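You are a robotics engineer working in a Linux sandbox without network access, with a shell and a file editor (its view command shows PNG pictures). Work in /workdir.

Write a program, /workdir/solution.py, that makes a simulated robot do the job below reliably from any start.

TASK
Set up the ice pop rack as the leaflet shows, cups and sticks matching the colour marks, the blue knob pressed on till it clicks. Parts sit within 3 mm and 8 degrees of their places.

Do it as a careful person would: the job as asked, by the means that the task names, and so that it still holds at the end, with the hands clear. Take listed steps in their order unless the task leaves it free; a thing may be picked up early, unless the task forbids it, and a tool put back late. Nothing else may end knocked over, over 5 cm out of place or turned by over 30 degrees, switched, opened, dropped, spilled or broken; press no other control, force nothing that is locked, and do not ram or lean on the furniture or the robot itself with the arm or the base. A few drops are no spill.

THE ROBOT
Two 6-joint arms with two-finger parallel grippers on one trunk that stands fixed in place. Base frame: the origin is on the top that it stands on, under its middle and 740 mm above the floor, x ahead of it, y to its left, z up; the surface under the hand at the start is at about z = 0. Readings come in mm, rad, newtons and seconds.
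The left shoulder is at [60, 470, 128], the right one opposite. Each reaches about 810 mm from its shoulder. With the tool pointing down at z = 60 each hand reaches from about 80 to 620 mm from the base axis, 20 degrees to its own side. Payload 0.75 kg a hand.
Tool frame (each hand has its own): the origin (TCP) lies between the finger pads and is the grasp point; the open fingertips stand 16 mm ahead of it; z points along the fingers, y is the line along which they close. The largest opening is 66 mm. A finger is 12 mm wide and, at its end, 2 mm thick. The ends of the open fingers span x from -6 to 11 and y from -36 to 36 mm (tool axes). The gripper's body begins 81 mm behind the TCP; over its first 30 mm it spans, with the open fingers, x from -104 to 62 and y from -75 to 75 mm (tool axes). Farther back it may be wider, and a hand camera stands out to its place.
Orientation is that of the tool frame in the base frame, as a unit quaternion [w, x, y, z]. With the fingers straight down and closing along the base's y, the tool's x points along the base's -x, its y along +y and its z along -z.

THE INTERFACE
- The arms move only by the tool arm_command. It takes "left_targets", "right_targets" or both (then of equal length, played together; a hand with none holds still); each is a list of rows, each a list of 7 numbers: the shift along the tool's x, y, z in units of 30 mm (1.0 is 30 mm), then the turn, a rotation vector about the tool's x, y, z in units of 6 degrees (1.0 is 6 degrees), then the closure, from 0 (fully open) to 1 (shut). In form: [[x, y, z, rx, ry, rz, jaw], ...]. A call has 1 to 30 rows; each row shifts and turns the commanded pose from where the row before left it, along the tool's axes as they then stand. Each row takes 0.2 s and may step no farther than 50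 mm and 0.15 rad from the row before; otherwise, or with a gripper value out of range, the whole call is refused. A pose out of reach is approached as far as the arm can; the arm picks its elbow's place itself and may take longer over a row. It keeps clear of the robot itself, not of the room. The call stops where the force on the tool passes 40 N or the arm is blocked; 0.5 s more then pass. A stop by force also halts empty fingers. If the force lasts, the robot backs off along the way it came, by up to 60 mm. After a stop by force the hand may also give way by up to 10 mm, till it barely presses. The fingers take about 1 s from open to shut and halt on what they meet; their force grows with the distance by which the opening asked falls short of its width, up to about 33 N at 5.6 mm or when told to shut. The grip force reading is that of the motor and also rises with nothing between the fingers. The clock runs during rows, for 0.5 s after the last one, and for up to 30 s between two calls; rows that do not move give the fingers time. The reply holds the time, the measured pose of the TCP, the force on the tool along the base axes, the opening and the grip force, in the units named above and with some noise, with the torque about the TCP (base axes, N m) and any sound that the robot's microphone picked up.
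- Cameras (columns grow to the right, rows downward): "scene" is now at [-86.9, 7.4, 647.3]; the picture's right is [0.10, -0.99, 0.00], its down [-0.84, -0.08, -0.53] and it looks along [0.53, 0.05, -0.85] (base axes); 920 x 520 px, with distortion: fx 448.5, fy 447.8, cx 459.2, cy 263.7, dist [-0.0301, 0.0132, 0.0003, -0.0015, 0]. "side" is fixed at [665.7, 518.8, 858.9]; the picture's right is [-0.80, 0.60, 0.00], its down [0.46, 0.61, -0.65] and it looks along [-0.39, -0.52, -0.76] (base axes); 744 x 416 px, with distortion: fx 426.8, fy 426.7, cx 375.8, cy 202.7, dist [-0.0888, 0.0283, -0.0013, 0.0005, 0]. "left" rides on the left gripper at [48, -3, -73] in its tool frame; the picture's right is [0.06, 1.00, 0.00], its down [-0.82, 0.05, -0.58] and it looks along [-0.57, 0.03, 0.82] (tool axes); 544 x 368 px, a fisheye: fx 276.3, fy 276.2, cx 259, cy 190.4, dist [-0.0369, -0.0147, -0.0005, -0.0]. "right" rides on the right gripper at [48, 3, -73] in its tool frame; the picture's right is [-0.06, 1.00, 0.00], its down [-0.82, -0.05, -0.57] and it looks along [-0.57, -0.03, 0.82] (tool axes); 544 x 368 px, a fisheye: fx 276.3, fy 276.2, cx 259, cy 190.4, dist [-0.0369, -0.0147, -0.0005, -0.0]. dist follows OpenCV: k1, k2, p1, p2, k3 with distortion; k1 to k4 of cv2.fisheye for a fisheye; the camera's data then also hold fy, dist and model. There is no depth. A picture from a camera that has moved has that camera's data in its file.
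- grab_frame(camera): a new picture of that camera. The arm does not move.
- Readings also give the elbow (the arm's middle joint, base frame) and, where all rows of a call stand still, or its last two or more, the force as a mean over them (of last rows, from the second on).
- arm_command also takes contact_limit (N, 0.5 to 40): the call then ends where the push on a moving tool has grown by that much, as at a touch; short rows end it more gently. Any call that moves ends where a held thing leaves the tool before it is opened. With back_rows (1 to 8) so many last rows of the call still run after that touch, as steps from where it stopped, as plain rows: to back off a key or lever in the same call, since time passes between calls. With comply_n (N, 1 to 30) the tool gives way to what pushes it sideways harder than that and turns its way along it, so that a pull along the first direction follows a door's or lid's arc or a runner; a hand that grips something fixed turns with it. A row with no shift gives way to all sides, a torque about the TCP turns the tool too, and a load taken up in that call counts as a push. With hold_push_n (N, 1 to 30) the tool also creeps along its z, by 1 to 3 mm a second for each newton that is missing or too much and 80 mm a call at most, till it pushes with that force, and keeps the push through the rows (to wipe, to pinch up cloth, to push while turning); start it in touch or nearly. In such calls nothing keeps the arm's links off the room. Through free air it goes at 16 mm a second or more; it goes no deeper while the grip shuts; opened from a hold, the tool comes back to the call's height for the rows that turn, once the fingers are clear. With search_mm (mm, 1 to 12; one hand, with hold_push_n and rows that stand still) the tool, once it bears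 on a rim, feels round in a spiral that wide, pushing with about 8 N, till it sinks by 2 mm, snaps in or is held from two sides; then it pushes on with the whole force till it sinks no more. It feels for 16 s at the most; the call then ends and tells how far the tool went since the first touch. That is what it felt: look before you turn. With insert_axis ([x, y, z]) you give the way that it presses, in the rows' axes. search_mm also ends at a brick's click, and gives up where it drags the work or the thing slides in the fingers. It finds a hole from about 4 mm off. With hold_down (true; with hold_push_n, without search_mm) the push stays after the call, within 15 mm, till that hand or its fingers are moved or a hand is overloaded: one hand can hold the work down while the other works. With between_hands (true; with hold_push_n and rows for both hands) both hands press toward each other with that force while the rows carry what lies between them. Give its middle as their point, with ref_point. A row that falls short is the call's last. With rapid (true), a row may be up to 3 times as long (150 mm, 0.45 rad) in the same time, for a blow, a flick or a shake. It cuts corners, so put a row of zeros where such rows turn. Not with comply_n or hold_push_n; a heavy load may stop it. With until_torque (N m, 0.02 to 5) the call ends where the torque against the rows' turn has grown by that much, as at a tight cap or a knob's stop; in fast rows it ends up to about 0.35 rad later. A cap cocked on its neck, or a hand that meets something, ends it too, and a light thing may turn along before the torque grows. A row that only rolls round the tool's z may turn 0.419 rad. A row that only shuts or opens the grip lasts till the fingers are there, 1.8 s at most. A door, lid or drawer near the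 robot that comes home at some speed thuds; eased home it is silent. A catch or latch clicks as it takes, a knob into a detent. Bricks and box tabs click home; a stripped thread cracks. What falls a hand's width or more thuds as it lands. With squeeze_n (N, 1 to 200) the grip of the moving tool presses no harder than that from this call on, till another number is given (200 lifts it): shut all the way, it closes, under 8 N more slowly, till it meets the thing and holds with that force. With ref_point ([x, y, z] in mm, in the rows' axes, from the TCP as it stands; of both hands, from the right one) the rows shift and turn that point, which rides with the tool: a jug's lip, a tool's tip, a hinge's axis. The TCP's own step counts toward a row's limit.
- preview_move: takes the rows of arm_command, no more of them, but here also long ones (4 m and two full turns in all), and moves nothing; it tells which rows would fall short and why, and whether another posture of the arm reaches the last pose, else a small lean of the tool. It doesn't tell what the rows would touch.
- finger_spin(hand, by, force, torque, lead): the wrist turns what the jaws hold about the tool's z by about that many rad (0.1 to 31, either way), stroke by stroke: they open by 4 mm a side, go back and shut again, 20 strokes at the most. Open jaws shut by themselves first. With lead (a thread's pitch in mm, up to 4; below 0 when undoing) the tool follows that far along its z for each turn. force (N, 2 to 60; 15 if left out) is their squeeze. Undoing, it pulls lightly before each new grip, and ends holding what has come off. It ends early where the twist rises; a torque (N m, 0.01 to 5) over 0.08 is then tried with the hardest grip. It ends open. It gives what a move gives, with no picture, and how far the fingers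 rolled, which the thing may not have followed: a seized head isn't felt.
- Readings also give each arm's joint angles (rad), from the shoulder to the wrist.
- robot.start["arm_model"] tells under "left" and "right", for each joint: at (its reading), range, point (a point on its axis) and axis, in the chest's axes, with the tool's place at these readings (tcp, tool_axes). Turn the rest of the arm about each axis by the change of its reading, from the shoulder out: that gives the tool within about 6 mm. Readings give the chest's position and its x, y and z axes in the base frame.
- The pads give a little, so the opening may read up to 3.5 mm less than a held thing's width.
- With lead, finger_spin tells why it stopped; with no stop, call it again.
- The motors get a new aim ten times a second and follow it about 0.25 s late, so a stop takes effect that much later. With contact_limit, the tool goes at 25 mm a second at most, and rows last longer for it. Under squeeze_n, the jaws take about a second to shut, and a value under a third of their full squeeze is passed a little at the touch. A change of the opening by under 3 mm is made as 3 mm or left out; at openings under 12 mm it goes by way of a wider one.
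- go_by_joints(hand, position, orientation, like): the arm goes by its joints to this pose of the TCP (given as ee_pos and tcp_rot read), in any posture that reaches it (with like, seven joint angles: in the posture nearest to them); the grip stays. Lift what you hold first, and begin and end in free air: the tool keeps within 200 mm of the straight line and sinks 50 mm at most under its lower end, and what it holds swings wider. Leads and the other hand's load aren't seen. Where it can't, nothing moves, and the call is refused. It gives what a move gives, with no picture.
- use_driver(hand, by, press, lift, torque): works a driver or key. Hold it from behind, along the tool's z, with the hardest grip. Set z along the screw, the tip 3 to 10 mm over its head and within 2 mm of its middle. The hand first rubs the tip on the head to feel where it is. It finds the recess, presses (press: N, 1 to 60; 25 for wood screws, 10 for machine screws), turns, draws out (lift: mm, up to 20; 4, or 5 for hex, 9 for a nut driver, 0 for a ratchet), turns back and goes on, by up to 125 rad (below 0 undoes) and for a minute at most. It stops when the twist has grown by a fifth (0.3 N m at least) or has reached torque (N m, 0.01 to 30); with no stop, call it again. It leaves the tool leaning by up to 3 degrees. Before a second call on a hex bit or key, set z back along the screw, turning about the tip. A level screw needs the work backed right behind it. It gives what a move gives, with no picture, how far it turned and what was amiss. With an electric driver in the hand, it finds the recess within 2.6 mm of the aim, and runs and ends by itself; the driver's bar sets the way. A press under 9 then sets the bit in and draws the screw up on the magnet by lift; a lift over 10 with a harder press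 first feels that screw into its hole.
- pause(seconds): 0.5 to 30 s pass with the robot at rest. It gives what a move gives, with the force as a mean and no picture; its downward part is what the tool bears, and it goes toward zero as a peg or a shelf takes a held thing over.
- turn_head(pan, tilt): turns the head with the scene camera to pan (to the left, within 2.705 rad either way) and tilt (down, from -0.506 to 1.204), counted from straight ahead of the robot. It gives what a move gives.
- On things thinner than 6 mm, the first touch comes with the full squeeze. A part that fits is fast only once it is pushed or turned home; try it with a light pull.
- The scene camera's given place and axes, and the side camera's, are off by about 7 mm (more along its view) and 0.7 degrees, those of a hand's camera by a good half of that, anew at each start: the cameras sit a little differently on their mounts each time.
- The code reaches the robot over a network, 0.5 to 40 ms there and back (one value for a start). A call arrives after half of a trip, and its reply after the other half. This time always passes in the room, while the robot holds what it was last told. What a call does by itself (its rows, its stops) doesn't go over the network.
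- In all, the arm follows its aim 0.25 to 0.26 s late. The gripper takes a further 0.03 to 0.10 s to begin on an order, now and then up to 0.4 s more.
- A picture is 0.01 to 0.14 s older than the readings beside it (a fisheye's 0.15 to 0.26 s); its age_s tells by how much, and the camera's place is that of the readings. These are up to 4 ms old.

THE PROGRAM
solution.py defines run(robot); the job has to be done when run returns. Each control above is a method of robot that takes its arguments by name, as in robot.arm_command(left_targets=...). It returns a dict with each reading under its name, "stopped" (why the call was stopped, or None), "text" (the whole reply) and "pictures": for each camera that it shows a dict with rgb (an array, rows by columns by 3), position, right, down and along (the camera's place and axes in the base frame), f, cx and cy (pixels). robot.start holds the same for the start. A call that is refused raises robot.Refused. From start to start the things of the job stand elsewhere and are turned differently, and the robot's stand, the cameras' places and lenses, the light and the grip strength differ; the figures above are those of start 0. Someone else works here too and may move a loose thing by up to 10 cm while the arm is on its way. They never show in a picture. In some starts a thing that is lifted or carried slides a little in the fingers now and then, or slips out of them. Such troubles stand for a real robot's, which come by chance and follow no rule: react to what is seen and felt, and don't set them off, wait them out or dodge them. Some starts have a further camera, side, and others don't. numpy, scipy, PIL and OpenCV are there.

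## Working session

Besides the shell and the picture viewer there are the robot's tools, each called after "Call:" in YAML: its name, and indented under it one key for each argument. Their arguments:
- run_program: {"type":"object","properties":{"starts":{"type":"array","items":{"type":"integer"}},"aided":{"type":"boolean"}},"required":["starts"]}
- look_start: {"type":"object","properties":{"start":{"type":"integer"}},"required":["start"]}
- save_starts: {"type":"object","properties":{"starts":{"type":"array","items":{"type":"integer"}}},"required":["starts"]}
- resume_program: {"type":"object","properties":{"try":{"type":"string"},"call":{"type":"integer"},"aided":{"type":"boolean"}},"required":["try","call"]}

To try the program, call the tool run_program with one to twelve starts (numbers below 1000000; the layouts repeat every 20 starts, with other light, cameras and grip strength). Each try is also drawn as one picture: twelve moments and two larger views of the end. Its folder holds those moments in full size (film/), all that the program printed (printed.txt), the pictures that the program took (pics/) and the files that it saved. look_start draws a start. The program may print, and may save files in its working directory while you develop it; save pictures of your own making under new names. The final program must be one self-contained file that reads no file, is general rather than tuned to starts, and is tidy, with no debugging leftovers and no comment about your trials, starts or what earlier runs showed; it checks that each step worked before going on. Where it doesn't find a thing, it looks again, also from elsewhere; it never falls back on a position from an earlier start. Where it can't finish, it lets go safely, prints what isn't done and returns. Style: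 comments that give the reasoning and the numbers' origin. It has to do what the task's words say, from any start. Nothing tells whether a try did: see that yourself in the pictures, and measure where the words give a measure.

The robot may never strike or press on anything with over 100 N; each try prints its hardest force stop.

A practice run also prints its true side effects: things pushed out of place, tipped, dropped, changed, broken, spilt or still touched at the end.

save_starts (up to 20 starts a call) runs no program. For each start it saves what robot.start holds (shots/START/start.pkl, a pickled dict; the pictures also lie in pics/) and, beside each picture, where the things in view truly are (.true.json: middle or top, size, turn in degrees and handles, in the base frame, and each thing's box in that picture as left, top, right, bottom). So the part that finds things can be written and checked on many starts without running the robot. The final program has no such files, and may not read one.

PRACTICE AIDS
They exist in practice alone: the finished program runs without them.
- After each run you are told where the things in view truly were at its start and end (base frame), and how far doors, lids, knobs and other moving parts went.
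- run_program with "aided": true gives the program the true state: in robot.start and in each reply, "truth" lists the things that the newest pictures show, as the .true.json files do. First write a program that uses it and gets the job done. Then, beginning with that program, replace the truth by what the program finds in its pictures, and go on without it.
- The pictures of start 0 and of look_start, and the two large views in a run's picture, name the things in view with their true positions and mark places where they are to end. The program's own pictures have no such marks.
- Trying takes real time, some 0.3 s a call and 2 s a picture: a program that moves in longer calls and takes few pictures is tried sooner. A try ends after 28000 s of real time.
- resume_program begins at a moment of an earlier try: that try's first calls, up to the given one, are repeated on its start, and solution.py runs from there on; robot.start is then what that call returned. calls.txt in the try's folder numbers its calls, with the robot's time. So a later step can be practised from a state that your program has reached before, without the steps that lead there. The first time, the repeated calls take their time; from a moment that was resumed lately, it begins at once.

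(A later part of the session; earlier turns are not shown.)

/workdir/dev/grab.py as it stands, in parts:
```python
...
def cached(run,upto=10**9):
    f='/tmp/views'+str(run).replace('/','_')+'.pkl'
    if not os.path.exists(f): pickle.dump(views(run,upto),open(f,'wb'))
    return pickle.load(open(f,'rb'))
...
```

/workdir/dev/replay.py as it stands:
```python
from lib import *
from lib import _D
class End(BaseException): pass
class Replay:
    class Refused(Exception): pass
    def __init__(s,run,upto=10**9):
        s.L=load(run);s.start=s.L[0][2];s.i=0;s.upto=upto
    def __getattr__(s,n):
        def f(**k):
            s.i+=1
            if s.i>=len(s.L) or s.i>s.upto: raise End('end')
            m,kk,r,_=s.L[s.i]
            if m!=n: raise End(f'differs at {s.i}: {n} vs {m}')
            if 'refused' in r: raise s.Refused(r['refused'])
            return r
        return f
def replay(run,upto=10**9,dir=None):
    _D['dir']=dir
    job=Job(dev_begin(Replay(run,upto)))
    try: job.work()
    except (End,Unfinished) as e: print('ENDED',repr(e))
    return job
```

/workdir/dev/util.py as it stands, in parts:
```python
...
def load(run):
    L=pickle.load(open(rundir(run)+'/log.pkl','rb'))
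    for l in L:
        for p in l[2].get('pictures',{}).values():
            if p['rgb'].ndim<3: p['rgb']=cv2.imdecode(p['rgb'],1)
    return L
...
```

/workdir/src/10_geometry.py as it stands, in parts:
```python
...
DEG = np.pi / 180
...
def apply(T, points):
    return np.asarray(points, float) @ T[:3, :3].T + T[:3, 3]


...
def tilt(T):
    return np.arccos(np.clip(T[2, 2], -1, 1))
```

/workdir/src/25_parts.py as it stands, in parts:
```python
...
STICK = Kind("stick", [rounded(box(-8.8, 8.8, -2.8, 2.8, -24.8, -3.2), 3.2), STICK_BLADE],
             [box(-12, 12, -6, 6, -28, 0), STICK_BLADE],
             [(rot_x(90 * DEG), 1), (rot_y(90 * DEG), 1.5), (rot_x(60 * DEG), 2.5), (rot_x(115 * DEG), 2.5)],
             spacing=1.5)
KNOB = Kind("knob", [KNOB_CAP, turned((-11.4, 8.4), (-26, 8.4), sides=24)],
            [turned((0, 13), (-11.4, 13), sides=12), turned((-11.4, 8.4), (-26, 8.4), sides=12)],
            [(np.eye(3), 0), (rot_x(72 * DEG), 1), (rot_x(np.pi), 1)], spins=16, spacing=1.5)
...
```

```bash
cd /workdir/dev; cat > m17.py <<'EOF'
from grab import *
for run in ('11/15','11/1'):
  V=cached(run);L=load(run)
  for n,d in V.items():
    if d['load'] and d['load'][0] in ('knob','stick'):
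        T=d['tool']@d['grip'];k=KNOB if d['load'][0]=='knob' else STICK;m=apply(T,k.hull.middle)
        t=min([t for t in d['truth'] if t['name'].endswith(k.name)],key=lambda t:norm(m-t['centre']))
        print(run,n,d['load'],'est tilt %.1f'%(tilt(T)/DEG),T[:2,2]/DEG,'true',t['tilt'],'off',m-t['centre'])
EOF
python m17.py; grep -v feel ../runs/011_start1/printed.txt | cut -c1-150 | sed -n '/===== the knob/,$p' | grep -v "grip\|hover\|near\|seen off\|share\|width\|at grasp" | head -150
```

```text
11/15 261 ('knob', 'blue') est tilt 0.2 [ 0.08 -0.15] true 2 off [-1.09 -6.51  3.18]
11/15 264 ('knob', 'blue') est tilt 0.4 [-0.09 -0.41] true 4 off [-1.41 -5.87  2.89]
11/15 313 ('knob', 'blue') est tilt 0.2 [-0.11  0.13] true 1 off [-2.86 -5.63  3.14]
11/15 315 ('knob', 'blue') est tilt 0.2 [-0.18 -0.17] true 4 off [-3.17 -5.11  3.21]
11/15 317 ('knob', 'blue') est tilt 0.2 [-0.14  0.17] true 4 off [-3.13 -4.75  3.34]
11/15 342 ('stick', 'red') est tilt 0.2 [ 0.17 -0.16] true 2 off [-1.23 -6.48  1.8 ]
11/15 348 ('stick', 'red') est tilt 0.4 [-0.31 -0.23] true 0 off [-1.17 -6.11  1.93]
11/15 353 ('stick', 'red') est tilt 0.3 [-0.2 -0.2] true 0 off [-0.94 -5.98  1.95]
11/15 358 ('stick', 'red') est tilt 1.0 [0.19 1.  ] true 0 off [-1.18 -5.94  1.94]
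11/1 312 ('knob', 'blue') est tilt 0.2 [-0.11 -0.17] true 1 off [-3.17 -4.11  2.6 ]
11/1 314 ('knob', 'blue') est tilt 0.2 [ 0.14 -0.05] true 4 off [-3.45 -3.28  2.46]
11/1 338 ('stick', 'red') est tilt 0.4 [-0.09 -0.35] true 2 off [-1.1  -3.22  0.7 ]
11/1 344 ('stick', 'red') est tilt 0.4 [0.24 0.26] true 0 off [-1.38 -3.27  1.07]
11/1 349 ('stick', 'red') est tilt 0.5 [-0.39  0.3 ] true 1 off [-1.75 -2.5   0.69]
11/1 379 ('stick', 'yellow') est tilt 0.1 [-0.11  0.01] true 2 off [-1.5  -4.04  0.58]
11/1 385 ('stick', 'yellow') est tilt 0.3 [-0.29 -0.11] true 1 off [-1.37 -3.2   1.37]
11/1 390 ('stick', 'yellow') est tilt 1.1 [-0.13  1.11] true 1 off [-1.93 -2.83  1.81]
11/1 393 ('stick', 'yellow') est tilt 0.8 [0.14 0.79] true 1 off [-2.15 -3.1   1.32]
11/1 418 ('stick', 'green') est tilt 0.2 [ 0.07 -0.17] true 1 off [-2.35 -2.94  0.11]
11/1 424 ('stick', 'green') est tilt 0.2 [0.04 0.24] true 1 off [-2.07 -3.37  2.32]
11/1 428 ('stick', 'green') est tilt 0.3 [0.03 0.26] true 1 off [-2.61 -3.04  1.91]
11/1 457 ('stick', 'yellow') est tilt 0.1 [-0.09  0.11] true 1 off [-2.47 -2.61 -0.37]
11/1 463 ('stick', 'yellow') est tilt 0.1 [ 0.06 -0.  ] true 0 off [-2.68 -2.78  1.34]
11/1 465 ('stick', 'yellow') est tilt 0.7 [-0.1  -0.66] true 0 off [-2.9  -2.83  2.22]
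11/1 468 ('stick', 'yellow') est tilt 1.1 [-0.23 -1.08] true 0 off [-2.33 -2.28  2.71]
11/1 494 ('stick', 'green') est tilt 0.2 [-0.02 -0.22] true 0 off [-3.38 -2.5   0.47]
11/1 500 ('stick', 'green') est tilt 0.2 [-0.14 -0.12] true 1 off [-3.48 -3.16  2.35]
11/1 505 ('stick', 'green') est tilt 0.4 [-0.02  0.41] true 1 off [-3.08 -3.39  2.2 ]
11/1 535 ('stick', 'red') est tilt 0.5 [-0.47  0.07] true 1 off [-3.01 -2.25  1.36]
11/1 541 ('stick', 'red') est tilt 0.3 [0.29 0.17] true 0 off [-3.8  -2.85  1.53]
11/1 545 ('stick', 'red') est tilt 0.3 [ 0.27 -0.01] true 0 off [-3.11 -3.15  1.95]
11/1 548 ('stick', 'red') est tilt 0.9 [ 0.21 -0.88] true 0 off [-3.47 -3.14  2.12]
11/1 557 ('stick', 'red') est tilt 0.3 [0.3  0.05] true 1 off [-3.35 -2.15  2.4 ]
11/1 559 ('stick', 'red') est tilt 1.4 [0.24 1.41] true 1 off [-3.22 -2.55  1.02]
11/1 567 ('stick', 'red') est tilt 0.2 [ 0.18 -0.08] true 0 off [-3.44 -3.01  1.9 ]
[300 436s] ===== the knob [108.12   1.99  13.37] 0 [('right', 26, 10, 0.1)]
[312 452s] holder [-0.25  0.07  1.63 -0.04 -0.04  0.05] 0.93 [0.34 0.26 0.29]
[314 454s] holder [-0.17  0.39  1.31 -0.22 -0.07  0.07] 0.92 [0.38 0.25 0.57]
[314 454s] error [ 0.61 -0.14  0.78 -0.55 -0.33  0.08]
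[317 457s] down [-0.5   0.27  8.33] [0.4, 1.4, 5.3]
[317 457s] down [-0.5   0.27  8.33] [0.4, 1.4, 5.3]
[319 459s] down [-0.11  0.05  5.36] [2.3, 1.9, 5.9]
[320 460s] press 6 [378.49 -51.26 129.86] [3.0, 4.2, 15.2]
[321 460s] SOUND ['heard: snap']
[321 460s] press 12 [378.61 -51.55 128.68] [5.4, 4.1, 19.9]
[325 464s] holder [-0.36 -0.    2.59 -0.1  -0.01 -0.08] 0.94 [0.38 0.25 0.33]
[325 464s] check the knob [ 0.17 -0.7   0.79] 0.69 -0.81 0.18
[325 464s] ===== the red stick [ 461.66 -283.     46.72] 108 [('right', 24, 30, 1.3)]
[338 483s] holder [-0.4  -0.44  1.79  0.    0.05  0.13] 0.89 [0.4  0.62 1.08]
[344 489s] holder [-0.43 -0.84  1.6  -0.01  0.05  0.04] 0.91 [0.4  0.6  1.11]
[344 489s] error [-1.62 -1.06 -0.51  0.28 -0.17  1.43]
[349 494s] holder [ 0.26  0.52  1.53 -0.08 -0.   -0.12] 0.88 [0.41 0.66 1.16]
[349 494s] error [ 0.07  0.39 -2.23  0.15  0.35  0.04]
[357 501s] down [-0.49  1.21 45.08] [16.1, 22.2, 3.8]
[361 505s] down [-0.01  0.62  7.68] [-4.6, -7.0, 1.0]
[364 508s] down [-0.14 -0.08  0.21] [2.0, 1.9, 5.5]
[367 511s] holder [ 0.14 -1.23  1.76 -0.03  0.02 -0.06] 0.91 [0.54 0.69 1.25]
[367 511s] check the red stick [-0.31  1.59 -0.53] 0.73 1.54 2.04
[367 511s] ===== the yellow stick [ 476.24 -228.51   47.76] 70 [('right', 24, 20, 0.9)]
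[379 527s] holder [ 0.31 -1.35  1.64 -0.05  0.02 -0.09] 0.86 [0.42 0.76 1.37]
[385 533s] holder [ 0.28 -1.56  1.54 -0.04 -0.   -0.  ] 0.90 [0.43 0.71 1.4 ]
[385 533s] error [-1.58 -1.26 -3.53  0.91  0.15  0.62]
[390 538s] holder [ 0.11 -1.7   1.66 -0.05  0.04 -0.11] 0.85 [0.42 0.71 1.39]
[390 538s] error [-1.2  -2.07  0.64  0.66  0.27 -0.59]
[393 540s] holder [-0.06 -1.13  1.49  0.    0.01 -0.01] 0.85 [0.43 0.73 1.4 ]
[393 540s] error [ 0.17  1.46 -0.62  1.53 -0.24  0.13]
[397 544s] down [ 0.14  1.07 48.3 ] [17.8, 24.8, 5.2]
[401 548s] down [ 0.42 -0.15  6.76] [2.0, 3.4, 5.2]
[404 550s] down [-1.08 -1.93  0.09] [-0.9, -0.9, 5.0]
[407 554s] holder [ 0.23 -1.    1.87 -0.04 -0.02  0.03] 0.91 [0.55 0.55 1.32]
[407 554s] check the yellow stick [ 0.19  0.97 -0.32] 0.50 0.91 1.66
[407 554s] ===== the green stick [ 292.2  -280.68   47.44] 32 [('right', 24, 10, 0.2)]
[418 571s] holder [-0.03 -1.47  1.52 -0.05 -0.03  0.02] 0.80 [0.42 0.33 1.18]
[424 577s] holder [ 0.44 -1.56  1.57  0.02  0.05 -0.1 ] 0.89 [0.43 0.35 1.19]
[424 577s] error [ 0.11  0.47  2.42  0.52 -0.08  0.05]
[428 580s] holder [ 0.43 -1.45  1.81  0.06 -0.04 -0.01] 0.89 [0.43 0.35 1.19]
[428 580s] error [-0.38  0.06 -0.05  0.35 -0.1  -0.13]
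[433 585s] down [-1.19 -0.68 47.78] [16.4, 23.1, 6.2]
[438 590s] down [-0.8  -1.76  7.77] [1.3, 0.7, 4.7]
[441 592s] down [-0.88 -0.76  0.25] [14.5, 20.4, 3.9]
[444 595s] holder [ 0.26 -1.36  1.67  0.    0.    0.  ] 0.00 [2.5 2.5 1.5]
[444 595s] check the green stick [ 0.75  0.5  -0.47] 0.72 0.72 0.15
[444 595s] ===== the yellow stick [ 269.6  -328.53   48.4 ] -32 [('right', 24, 10, 0.2)]
[457 613s] holder [ 0.98 -0.57  1.33  0.05 -0.02 -0.04] 0.92 [0.4  0.33 0.79]
[463 619s] holder [ 0.79 -0.4   1.24  0.    0.02  0.05] 0.87 [0.4  0.33 0.75]
[463 619s] error [-0.83 -1.19 -0.45 -0.89  0.15  0.73]
[465 620s] holder [ 0.91 -0.79  1.62  0.04  0.02 -0.08] 0.92 [0.4  0.33 0.79]
[465 620s] error [ 0.57 -0.53  0.1  -1.12  0.19 -0.15]
[468 623s] holder [ 1.06 -0.48  1.26  0.04  0.01 -0.01] 0.92 [0.41 0.33 0.83]
[468 623s] error [ 1.16  1.07 -0.14 -0.22  0.14  0.3 ]
[472 627s] down [ 1.05  0.25 47.8 ] [1.1, 1.1, 6.3]
[476 630s] down [-0.87  0.08  8.09] [0.2, 1.4, 5.9]
[479 633s] down [ 0.36 -1.02  0.79] [5.5, 5.2, 13.2]
[482 636s] holder [ 0.81 -0.3   1.8  -0.03 -0.01  0.02] 0.91 [0.56 0.37 1.37]
[482 636s] check the yellow stick [-0.25  1.24  0.59] 1.39 0.12 1.45
[482 636s] ===== the green stick [ 454.12 -334.36   47.04] -70 [('right', 24, 10, 0.8)]
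[494 652s] holder [ 0.37 -0.53  1.81  0.04  0.01 -0.21] 0.83 [0.4  0.37 0.84]
[500 658s] holder [ 0.36 -0.83  1.71  0.03  0.02 -0.19] 0.84 [0.41 0.38 0.89]
[500 658s] error [-0.74 -1.07 -1.65  0.2   0.13 -0.35]
[505 662s] holder [ 0.42 -0.42  1.53  0.04  0.03 -0.16] 0.92 [0.41 0.34 0.84]
[505 662s] error [-0.06  0.37 -0.74  0.24  0.07 -0.32]
[509 666s] down [-1.15 -0.51 48.39] [0.6, 0.7, 5.6]
[514 671s] down [-0.86 -1.11  7.15] [1.7, 0.8, 5.3]
[518 675s] down [-1.29 -1.98  0.71] [3.5, 2.4, 13.7]
[521 678s] holder [ 1.15 -0.45  1.85 -0.03 -0.03  0.01] 0.91 [0.57 0.37 1.37]
[521 678s] check the green stick [-0.11  1.41 -0.63] 0.93 1.24 0.35
[521 678s] ===== the red stick [ 240.96 -371.16   47.67] -108 [('right', 24, 10, 1.1)]
[535 696s] holder [ 1.22 -0.3   2.4  -0.05 -0.01 -0.06] 0.87 [0.41 0.34 1.  ]
[541 702s] holder [ 1.3  -0.45  2.47 -0.03 -0.01 -0.18] 0.90 [0.4  0.33 0.84]
[541 702s] error [-2.66  1.58 -0.06 -0.03 -0.23  0.83]
[545 706s] holder [ 1.13 -0.62  2.79 -0.07 -0.   -0.08] 0.87 [0.39 0.33 0.83]
[545 706s] error [-0.57 -1.09  0.55 -0.96 -0.17 -0.35]
[548 708s] holder [ 0.76 -0.75  2.75 -0.07  0.01 -0.07] 0.90 [0.39 0.33 0.86]
[548 708s] error [-0.49 -0.04 -0.55 -1.08 -0.19  0.31]
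[550 710s] down [-0.09 -0.37 55.3 ] [5.2, 3.0, 13.3]
[557 717s] holder [ 0.99 -0.54  2.61 -0.05  0.02 -0.14] 0.89 [0.4  0.34 1.05]
[557 717s] error [ 0.83  1.87  1.83  1.5  -0.55  0.19]
[559 718s] holder [ 0.91 -0.34  2.55 -0.08  0.    0.05] 0.90 [0.4  0.34 0.87]
[559 718s] error [-0.71 -0.43 -0.73  0.74 -0.12  0.42]
[563 722s] down [ 0.02  0.8  55.44] [10.5, 9.6, 9.3]
[567 725s] holder [ 1.02 -0.61  2.45 -0.09 -0.   -0.08] 0.87 [0.39 0.33 0.79]
[567 725s] error [-0.36 -0.31 -0.6  -0.48 -0.12  0.14]
[571 729s] down [ 0.62 -1.39 48.14] [1.3, 0.2, 5.4]
[575 733s] down [ 0.32 -2.16  7.36] [0.8, 0.7, 6.0]
[578 736s] down [ 0.77 -1.96 -0.66] [1.5, 1.3, 8.5]
[581 740s] holder [ 0.6  -0.05  3.54 -0.02 -0.01  0.07] 0.87 [0.45 0.36 1.19]
[581 740s] check the red stick [-0.42  1.31 -2.08] 0.64 2.41 0.55
[583 744s] survey lost []
[583 744s] review the red stick [0. 0. 0.]
[583 744s] review the yellow stick [0. 0. 0.]
[583 744s] review the green stick [0. 0. 0.]
[583 744s] review the red stick [0. 0. 0.]
[583 744s] review the yellow stick [0. 0. 0.]
[583 744s] review the green stick [0. 0. 0.]
[583 744s] review the knob [ 0.88 -0.32 -0.07]
The rack is set up.
[583 744s] real 682.03 cpu 61.52 pictures 99
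```

```bash
cd /workdir; wc -l src/* dev/*.py; ls runs
```

```text
    13 src/00_head.py
    78 src/10_geometry.py
   120 src/20_shapes.py
    91 src/25_parts.py
   100 src/27_body.py
   144 src/30_view.py
   181 src/40_fit.py
   240 src/50_world.py
   190 src/60_arm.py
   231 src/70_plan.py
   503 src/80_job.py
    45 dev/basic.py
    13 dev/build.py
   408 dev/e1.py
    11 dev/ed.py
    40 dev/geo.py
    30 dev/grab.py
   104 dev/hooks.py
    24 dev/kin0.py
    18 dev/leads.py
    27 dev/lib.py
    25 dev/m1.py
    29 dev/m10.py
    23 dev/m11.py
    23 dev/m12.py
    16 dev/m13.py
     8 dev/m14.py
    10 dev/m15.py
    10 dev/m16.py
     8 dev/m17.py
    12 dev/m2.py
    49 dev/m3.py
    23 dev/m4.py
     7 dev/m5.py
    41 dev/m6.py
    48 dev/m7.py
    26 dev/m8.py
     9 dev/m9.py
    22 dev/replay.py
     5 dev/sh.py
    30 dev/t_plan.py
    31 dev/t_survey.py
    24 dev/util.py
  3090 total
002_start0
003_start1
004_start15
005_start1
006_start1
007_start1
008_start1
009_start1
010_start1
011_start1
011_start15
```

```bash
cd /workdir; cat src/00_head* src/10_geometry* src/20_shapes* src/25_parts*
```

```text
"""Set up the ice pop rack."""
import collections
import contextlib
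import functools
import itertools

import cv2
import numpy as np
from numpy.linalg import norm
from scipy.optimize import least_squares
from scipy.spatial import ConvexHull
from scipy.spatial.transform import Rotation

# ---------------------------------------------------------------- geometry
# Poses are 4 x 4 matrices, lengths mm, angles rad.

DEG = np.pi / 180
UP = np.array([0.0, 0.0, 1.0])


def rot_x(a):
    c, s = np.cos(a), np.sin(a)
    return np.array([[1, 0, 0], [0, c, -s], [0, s, c]])


def rot_y(a):
    c, s = np.cos(a), np.sin(a)
    return np.array([[c, 0, s], [0, 1, 0], [-s, 0, c]])


def rot_z(a):
    c, s = np.cos(a), np.sin(a)
    return np.array([[c, -s, 0], [s, c, 0], [0, 0, 1]])


def pose(p=(0, 0, 0), R=None):
    T = np.eye(4)
    T[:3, 3] = p
    if R is not None:
        T[:3, :3] = R
    return T


def inv(T):
    return pose(-T[:3, :3].T @ T[:3, 3], T[:3, :3].T)


def apply(T, points):
    return np.asarray(points, float) @ T[:3, :3].T + T[:3, 3]


def shifted(T, by):
    return pose(T[:3, 3] + by, T[:3, :3])


def nudge(d):
    """The pose of a shift d[:3] with a rotation vector d[3:]."""
    return pose(d[:3], cv2.Rodrigues(np.array(d[3:6], float))[0])


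def as_nudge(T):
    return np.r_[T[:3, 3], Rotation.from_matrix(T[:3, :3]).as_rotvec()]


def gap(A, B):
    """Distance and angle between two poses."""
    d = as_nudge(inv(A) @ B)
    return norm(d[:3]), norm(d[3:])


def between(A, B, share):
    return A @ nudge(share * as_nudge(inv(A) @ B))


def unit(v):
    v = np.asarray(v, float)
    return v / np.maximum(norm(v, axis=-1, keepdims=True), 1e-12)


def wrap(a, period=2 * np.pi):
    return (a + period / 2) % period - period / 2


def heading(v):
    return np.arctan2(v[1], v[0])


def tilt(T):
    return np.arccos(np.clip(T[2, 2], -1, 1))


# ---------------------------------------------------------------- shapes

def box(x0, x1, y0, y1, z0, z1):
    return np.array(list(itertools.product((x0, x1), (y0, y1), (z0, z1))), float)


def taper(*levels):
    """Corners of stacked centred rectangles, each given as (z, size along x, size along y)."""
    return np.array([[i * a / 2, j * b / 2, z] for z, a, b in levels for i in (-1, 1) for j in (-1, 1)], float)


def turned(*levels, at=(0, 0), sides=32):
    """Corners of a turned body, each level given as (z, radius)."""
    a = np.arange(sides) * 2 * np.pi / sides
    return np.vstack([np.c_[at[0] + r * np.cos(a), at[1] + r * np.sin(a), np.full(sides, z)] for z, r in levels])


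def rounded(corners, radius):
    """Corners of the convex body that reaches `radius` beyond the given one on all sides."""
    ball = turned(*[(radius * np.sin(a), radius * np.cos(a)) for a in np.arange(-90, 91, 30) * DEG], sides=12)
    points = (corners[:, None] + ball).reshape(-1, 3).round(6)
    return points[ConvexHull(points).vertices]


def pierced_plate(width, length, z0, z1, holes):
    """Boxes that make up a plate with a row of holes, each given as (y, size along x, size along y)."""
    boxes, y0 = [], -length / 2
    for y, a, b in sorted(holes):
        boxes += [box(-width / 2, width / 2, y0, y - b / 2, z0, z1),
                  box(-width / 2, -a / 2, y - b / 2, y + b / 2, z0, z1),
                  box(a / 2, width / 2, y - b / 2, y + b / 2, z0, z1)]
        y0 = y + b / 2
    return boxes + [box(-width / 2, width / 2, y0, length / 2, z0, z1)]


class Shape:
    """A union of convex pieces, with points along its edges to be matched with pictures."""

    def __init__(self, pieces, spacing=4.0):
        self.pieces = pieces
        self.corners = np.vstack(pieces)
        hulls = [ConvexHull(p) for p in pieces]
        planes = [np.unique(h.equations.round(5), axis=0) for h in hulls]
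        self.planes = np.vstack(planes)
        self.first = np.cumsum([0] + [len(p) for p in planes[:-1]])
        self.middle = (self.corners.min(0) + self.corners.max(0)) / 2
        self.half = self.corners.max(0) - self.middle
        self.radius = norm(self.corners - self.middle, axis=1).max()
        rows = []
        for k, hull in enumerate(hulls):
            for f, neighbours in enumerate(hull.neighbors):
                for opposite, g in enumerate(neighbours):
                    n1, n2 = hull.equations[f, :3], hull.equations[g, :3]
                    if f < g and n1 @ n2 < 0.9999:
                        a, b = hull.points[np.delete(hull.simplices[f], opposite)]
                        count = max(1, round(norm(b - a) / spacing))
                        rows += [np.r_[a + (b - a) * (i + 0.5) / count, (b - a) / count, n1, n2, k]
                                 for i in range(count)]
        rows = np.array(rows)
        # An edge that touches another piece is only a seam of the model.
        others = self.piece_distances(rows[:, :3])
        others[np.arange(len(rows)), rows[:, 12].astype(int)] = np.inf
        self.piece_probes = [np.vstack([p, rows[rows[:, 12] == k][::3, :3]]) for k, p in enumerate(pieces)]
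        self.rows = rows
        self.keep(others.min(1) > 0.02)
        self.probes = np.vstack([self.corners, self.points])

    def keep(self, chosen):
        self.rows = self.rows[chosen]
        self.points, self.steps, self.face1, self.face2 = (self.rows[:, i:i + 3] for i in (0, 3, 6, 9))
        self.sharp = (self.face1 * self.face2).sum(1) < 0.5
        self.outward = self.face1 + self.face2

    def piece_distances(self, points):
        return np.maximum.reduceat(points @ self.planes[:, :3].T + self.planes[:, 3], self.first, axis=1)

    def distance(self, points):
        """A lower bound of each point's distance from the shape; negative inside."""
        return self.piece_distances(points).min(1)

    def ray_entry(self, eye, rays):
        """For each ray and piece, the multiple of the ray at which it enters; inf for a miss."""
        slope = rays @ self.planes[:, :3].T
        slope[np.abs(slope) < 1e-9] = 1e-9
        t = -(self.planes[:, :3] @ eye + self.planes[:, 3]) / slope
        enter = np.maximum.reduceat(np.where(slope < 0, t, 0), self.first, axis=1)
        leave = np.minimum.reduceat(np.where(slope > 0, t, np.inf), self.first, axis=1)
        return np.where(enter < leave, enter, np.inf)

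    def hides(self, eye, points):
        rays = points - eye
        return self.ray_entry(eye, rays).min(1) < 1 - 0.6 / norm(rays, axis=1)

    def edges_seen_from(self, eye):
        """Indices of the edge points that show from there, and which of them lie on an outline."""
        front1 = ((eye - self.points) * self.face1).sum(1) > 0
        front2 = ((eye - self.points) * self.face2).sum(1) > 0
        outline = front1 != front2
        index = np.flatnonzero(outline | (self.sharp & front1))
        index = index[~self.hides(eye, self.points[index] + 0.05 * self.outward[index])]
        return index, outline[index]


def clearance(bodies, others, enough=30.0):
    """The least distance between two lists of (shape, pose), up to `enough`; negative where they overlap.
    Convex pieces can only meet where an edge of one meets the other, so points along the edges tell."""
    least = enough
    middles = np.array([B[:3, :3] @ b.middle + B[:3, 3] for b, B in others]).reshape(-1, 3)
    radii = np.array([b.radius for b, _ in others])
    for a, A in bodies:
        for k in np.flatnonzero(norm(middles - apply(A, a.middle), axis=1) < radii + a.radius + least):
            b, B = others[k]
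            for one, two, T in ((a, b, inv(B) @ A), (b, a, inv(A) @ B)):
                points = apply(T, one.probes)
                points = points[(np.abs(points - two.middle) < two.half + max(least, 0)).all(1)]
                if len(points):
                    least = min(least, two.distance(points).min())
    return least


# ---------------------------------------------------------------- the things of the job
# All sizes were measured in close pictures. A thing's frame lies in the middle of its top, with z up,
# x across the rack (away from the robot) and y along it.

SLOTS = (108, 70, 32, -32, -70, -108)   # y of the rack's and the guide's slots, from the robot's left
DECK = 74.0                             # height of the rack's deck


class Kind:
    """A kind of thing. `shape` has the edges that pictures show, `hull` is the plainer body used for outlines
    and clearances. `lies` lists the ways it can come to rest as (turn from upright, how unlikely that is);
    `spins` is the number of turns about z that leave it the same."""

    def __init__(self, name, pieces, hull=None, lies=((np.eye(3), 0),), spins=2, spacing=3.0):
        self.name, self.lies, self.spins = name, lies, spins
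        self.shape = Shape(pieces, spacing)
        self.hull = Shape(hull or pieces, 2 * spacing)

    def alike(self, T):
        """All the poses in which the thing looks as it does in T."""
        return [T @ pose(R=rot_z(2 * np.pi * i / self.spins)) for i in range(self.spins)]

    def nearest(self, T, other):
        """T spun about its own z so as to match the other pose best."""
        turn = heading(T[:3, :3].T @ other[:3, 0])
        return T @ pose(R=rot_z(turn if self.spins > 2 else turn - wrap(turn, 2 * np.pi / self.spins)))

    def resting(self, R, xy, level=0.0):
        """The pose turned by R with the middle over xy and the lowest point on that level."""
        T = pose(R=R)
        return shifted(T, np.r_[xy - apply(T, self.hull.middle)[:2], level - apply(T, self.hull.corners)[:, 2].min()])


def rack_pieces(sides):
    return (pierced_plate(68.2, 291.6, -4.2, 0, [(y, 45.9, 26) for y in SLOTS])
            + [box(-44.2, 44.2, -169.1, 169.1, -DECK, 3 - DECK)]
            + [box(-33.4, 33.4, s * 142, s * 145.8, 3 - DECK, -4.2) for s in (-1, 1)]
            + [turned((0, 4), (top - 5, 4), (top, 2.2), at=(0, y), sides=sides)
               for y, top in ((0, 32), (134, 27.6), (-134, 27.6))]
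            + [box(-34.7, -34.1, y - 14, y + 14, -14.2, 0) for y in SLOTS])


def rest_pieces(length, height, holes):
    return (pierced_plate(64.5, length, -6, 0, holes)
            + [box(-37.5, 37.5, s * length / 2, s * (length / 2 - 10), -height, -6) for s in (-1, 1)])


CUP_BODY = taper((-12, 43, 23.5), (-74, 37, 17))
STICK_BLADE = taper((-28, 10.8, 3.3), (-79, 10.8, 3.3), (-84, 4.7, 1.5))
KNOB_CAP = turned((0, 10.8), (-0.6, 12.3), (-2.2, 13), (-9.2, 13), (-10.8, 12.3), (-11.4, 10.8), sides=24)
# A lying cup rests on its flange and foot at 83 degrees, a lying knob on its cap and stem at 72.
CUP = Kind("cup", pierced_plate(52, 32, -12, 0, [(0, 39.5, 19)]) + [CUP_BODY],
           [box(-26, 26, -16, 16, -12, 0), CUP_BODY],
           [(np.eye(3), 0), (rot_x(83 * DEG), 1), (rot_y(83 * DEG), 1), (rot_x(np.pi), 2),
            (rot_x(25 * DEG), 2), (rot_y(25 * DEG), 2)], spacing=2.0)
STICK = Kind("stick", [rounded(box(-8.8, 8.8, -2.8, 2.8, -24.8, -3.2), 3.2), STICK_BLADE],
             [box(-12, 12, -6, 6, -28, 0), STICK_BLADE],
             [(rot_x(90 * DEG), 1), (rot_y(90 * DEG), 1.5), (rot_x(60 * DEG), 2.5), (rot_x(115 * DEG), 2.5)],
             spacing=1.5)
KNOB = Kind("knob", [KNOB_CAP, turned((-11.4, 8.4), (-26, 8.4), sides=24)],
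            [turned((0, 13), (-11.4, 13), sides=12), turned((-11.4, 8.4), (-26, 8.4), sides=12)],
            [(np.eye(3), 0), (rot_x(72 * DEG), 1), (rot_x(np.pi), 1)], spins=16, spacing=1.5)
GUIDE = Kind("guide", pierced_plate(56, 292, -8, 0, [(y, 12.3, 4.4) for y in SLOTS] + [(y, 9, 9) for y in (-134, 0, 134)]),
             [box(-28, 28, -146, 146, -8, 0)])
# On the rack the guide's sides can't be told from the deck's, white on white, so it is known by the rims of its holes.
GUIDE_HOLES = Shape(GUIDE.shape.pieces, 1.5)
GUIDE_HOLES.keep((np.abs(GUIDE_HOLES.points[:, 0]) < 10) & (GUIDE_HOLES.points[:, 2] > -0.1))
GUIDE_HOLES.outward[:, 2] = 0
RACK = Kind("rack", rack_pieces(32), rack_pieces(8), spins=1)
MARK = Kind("mark", [box(-35, -34.1, -14, 14, -14.2, 0)])
CUP_REST = Kind("cup rest", rest_pieces(188, 66, [(y, 47, 27) for y in (-62, 0, 62)]))
STICK_REST = Kind("stick rest", rest_pieces(168, 62, []))
BATTENS = Kind("battens", [box(-36, 36, -95, 95, -14, 0)])
# The leaflet is an A3 board that leans back by 30 degrees on a prop; its frame lies in the middle of its foot.
BOARD = [(x + d, y, z) for x, z in ((0, 0), (148, 257)) for y in (-210, 210) for d in (0, 0.5)]
LEAFLET = Kind("leaflet", [np.array(BOARD)], [np.array(BOARD + [(200, -210, 0), (200, 210, 0)])], spins=1, spacing=8.0)

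# The places that take a part upright: {holder: [(part, y, height of the part's top over the holder's)]}.
SOCKETS = {RACK: [(CUP, y, 12) for y in SLOTS] + [(GUIDE, 0, 20)],
           GUIDE: [(STICK, y, 28) for y in SLOTS] + [(KNOB, 0, 26)],
           CUP_REST: [(CUP, y, 12) for y in (-62, 0, 62)],
           STICK_REST: [(STICK, y, 28) for y in (-52, 0, 52)]}
# How a part goes in: from what height over its seat; how well it is lined up first, along and about the base axes;
# and the play at its foot across and along the rack, which is the step between tries where it won't go in.
Entry = collections.namedtuple("Entry", "height tolerance play")
ENTRIES = {CUP: Entry(62, (1.2, 1.2, 3, 0.02, 0.02, 0.02), (4.4, 4.5)),
           GUIDE: Entry(20, (0.7, 0.7, 2, 0.012, 0.03, 0.005), (2.3, 2.3)),
           KNOB: Entry(12, (0.7, 0.7, 2, 0.03, 0.03, 0.2), (2.1, 2.1)),
           STICK: Entry(56, (1, 0.3, 1.5, 0.03, 0.03, 0.03), (3.8, 1.4))}
```

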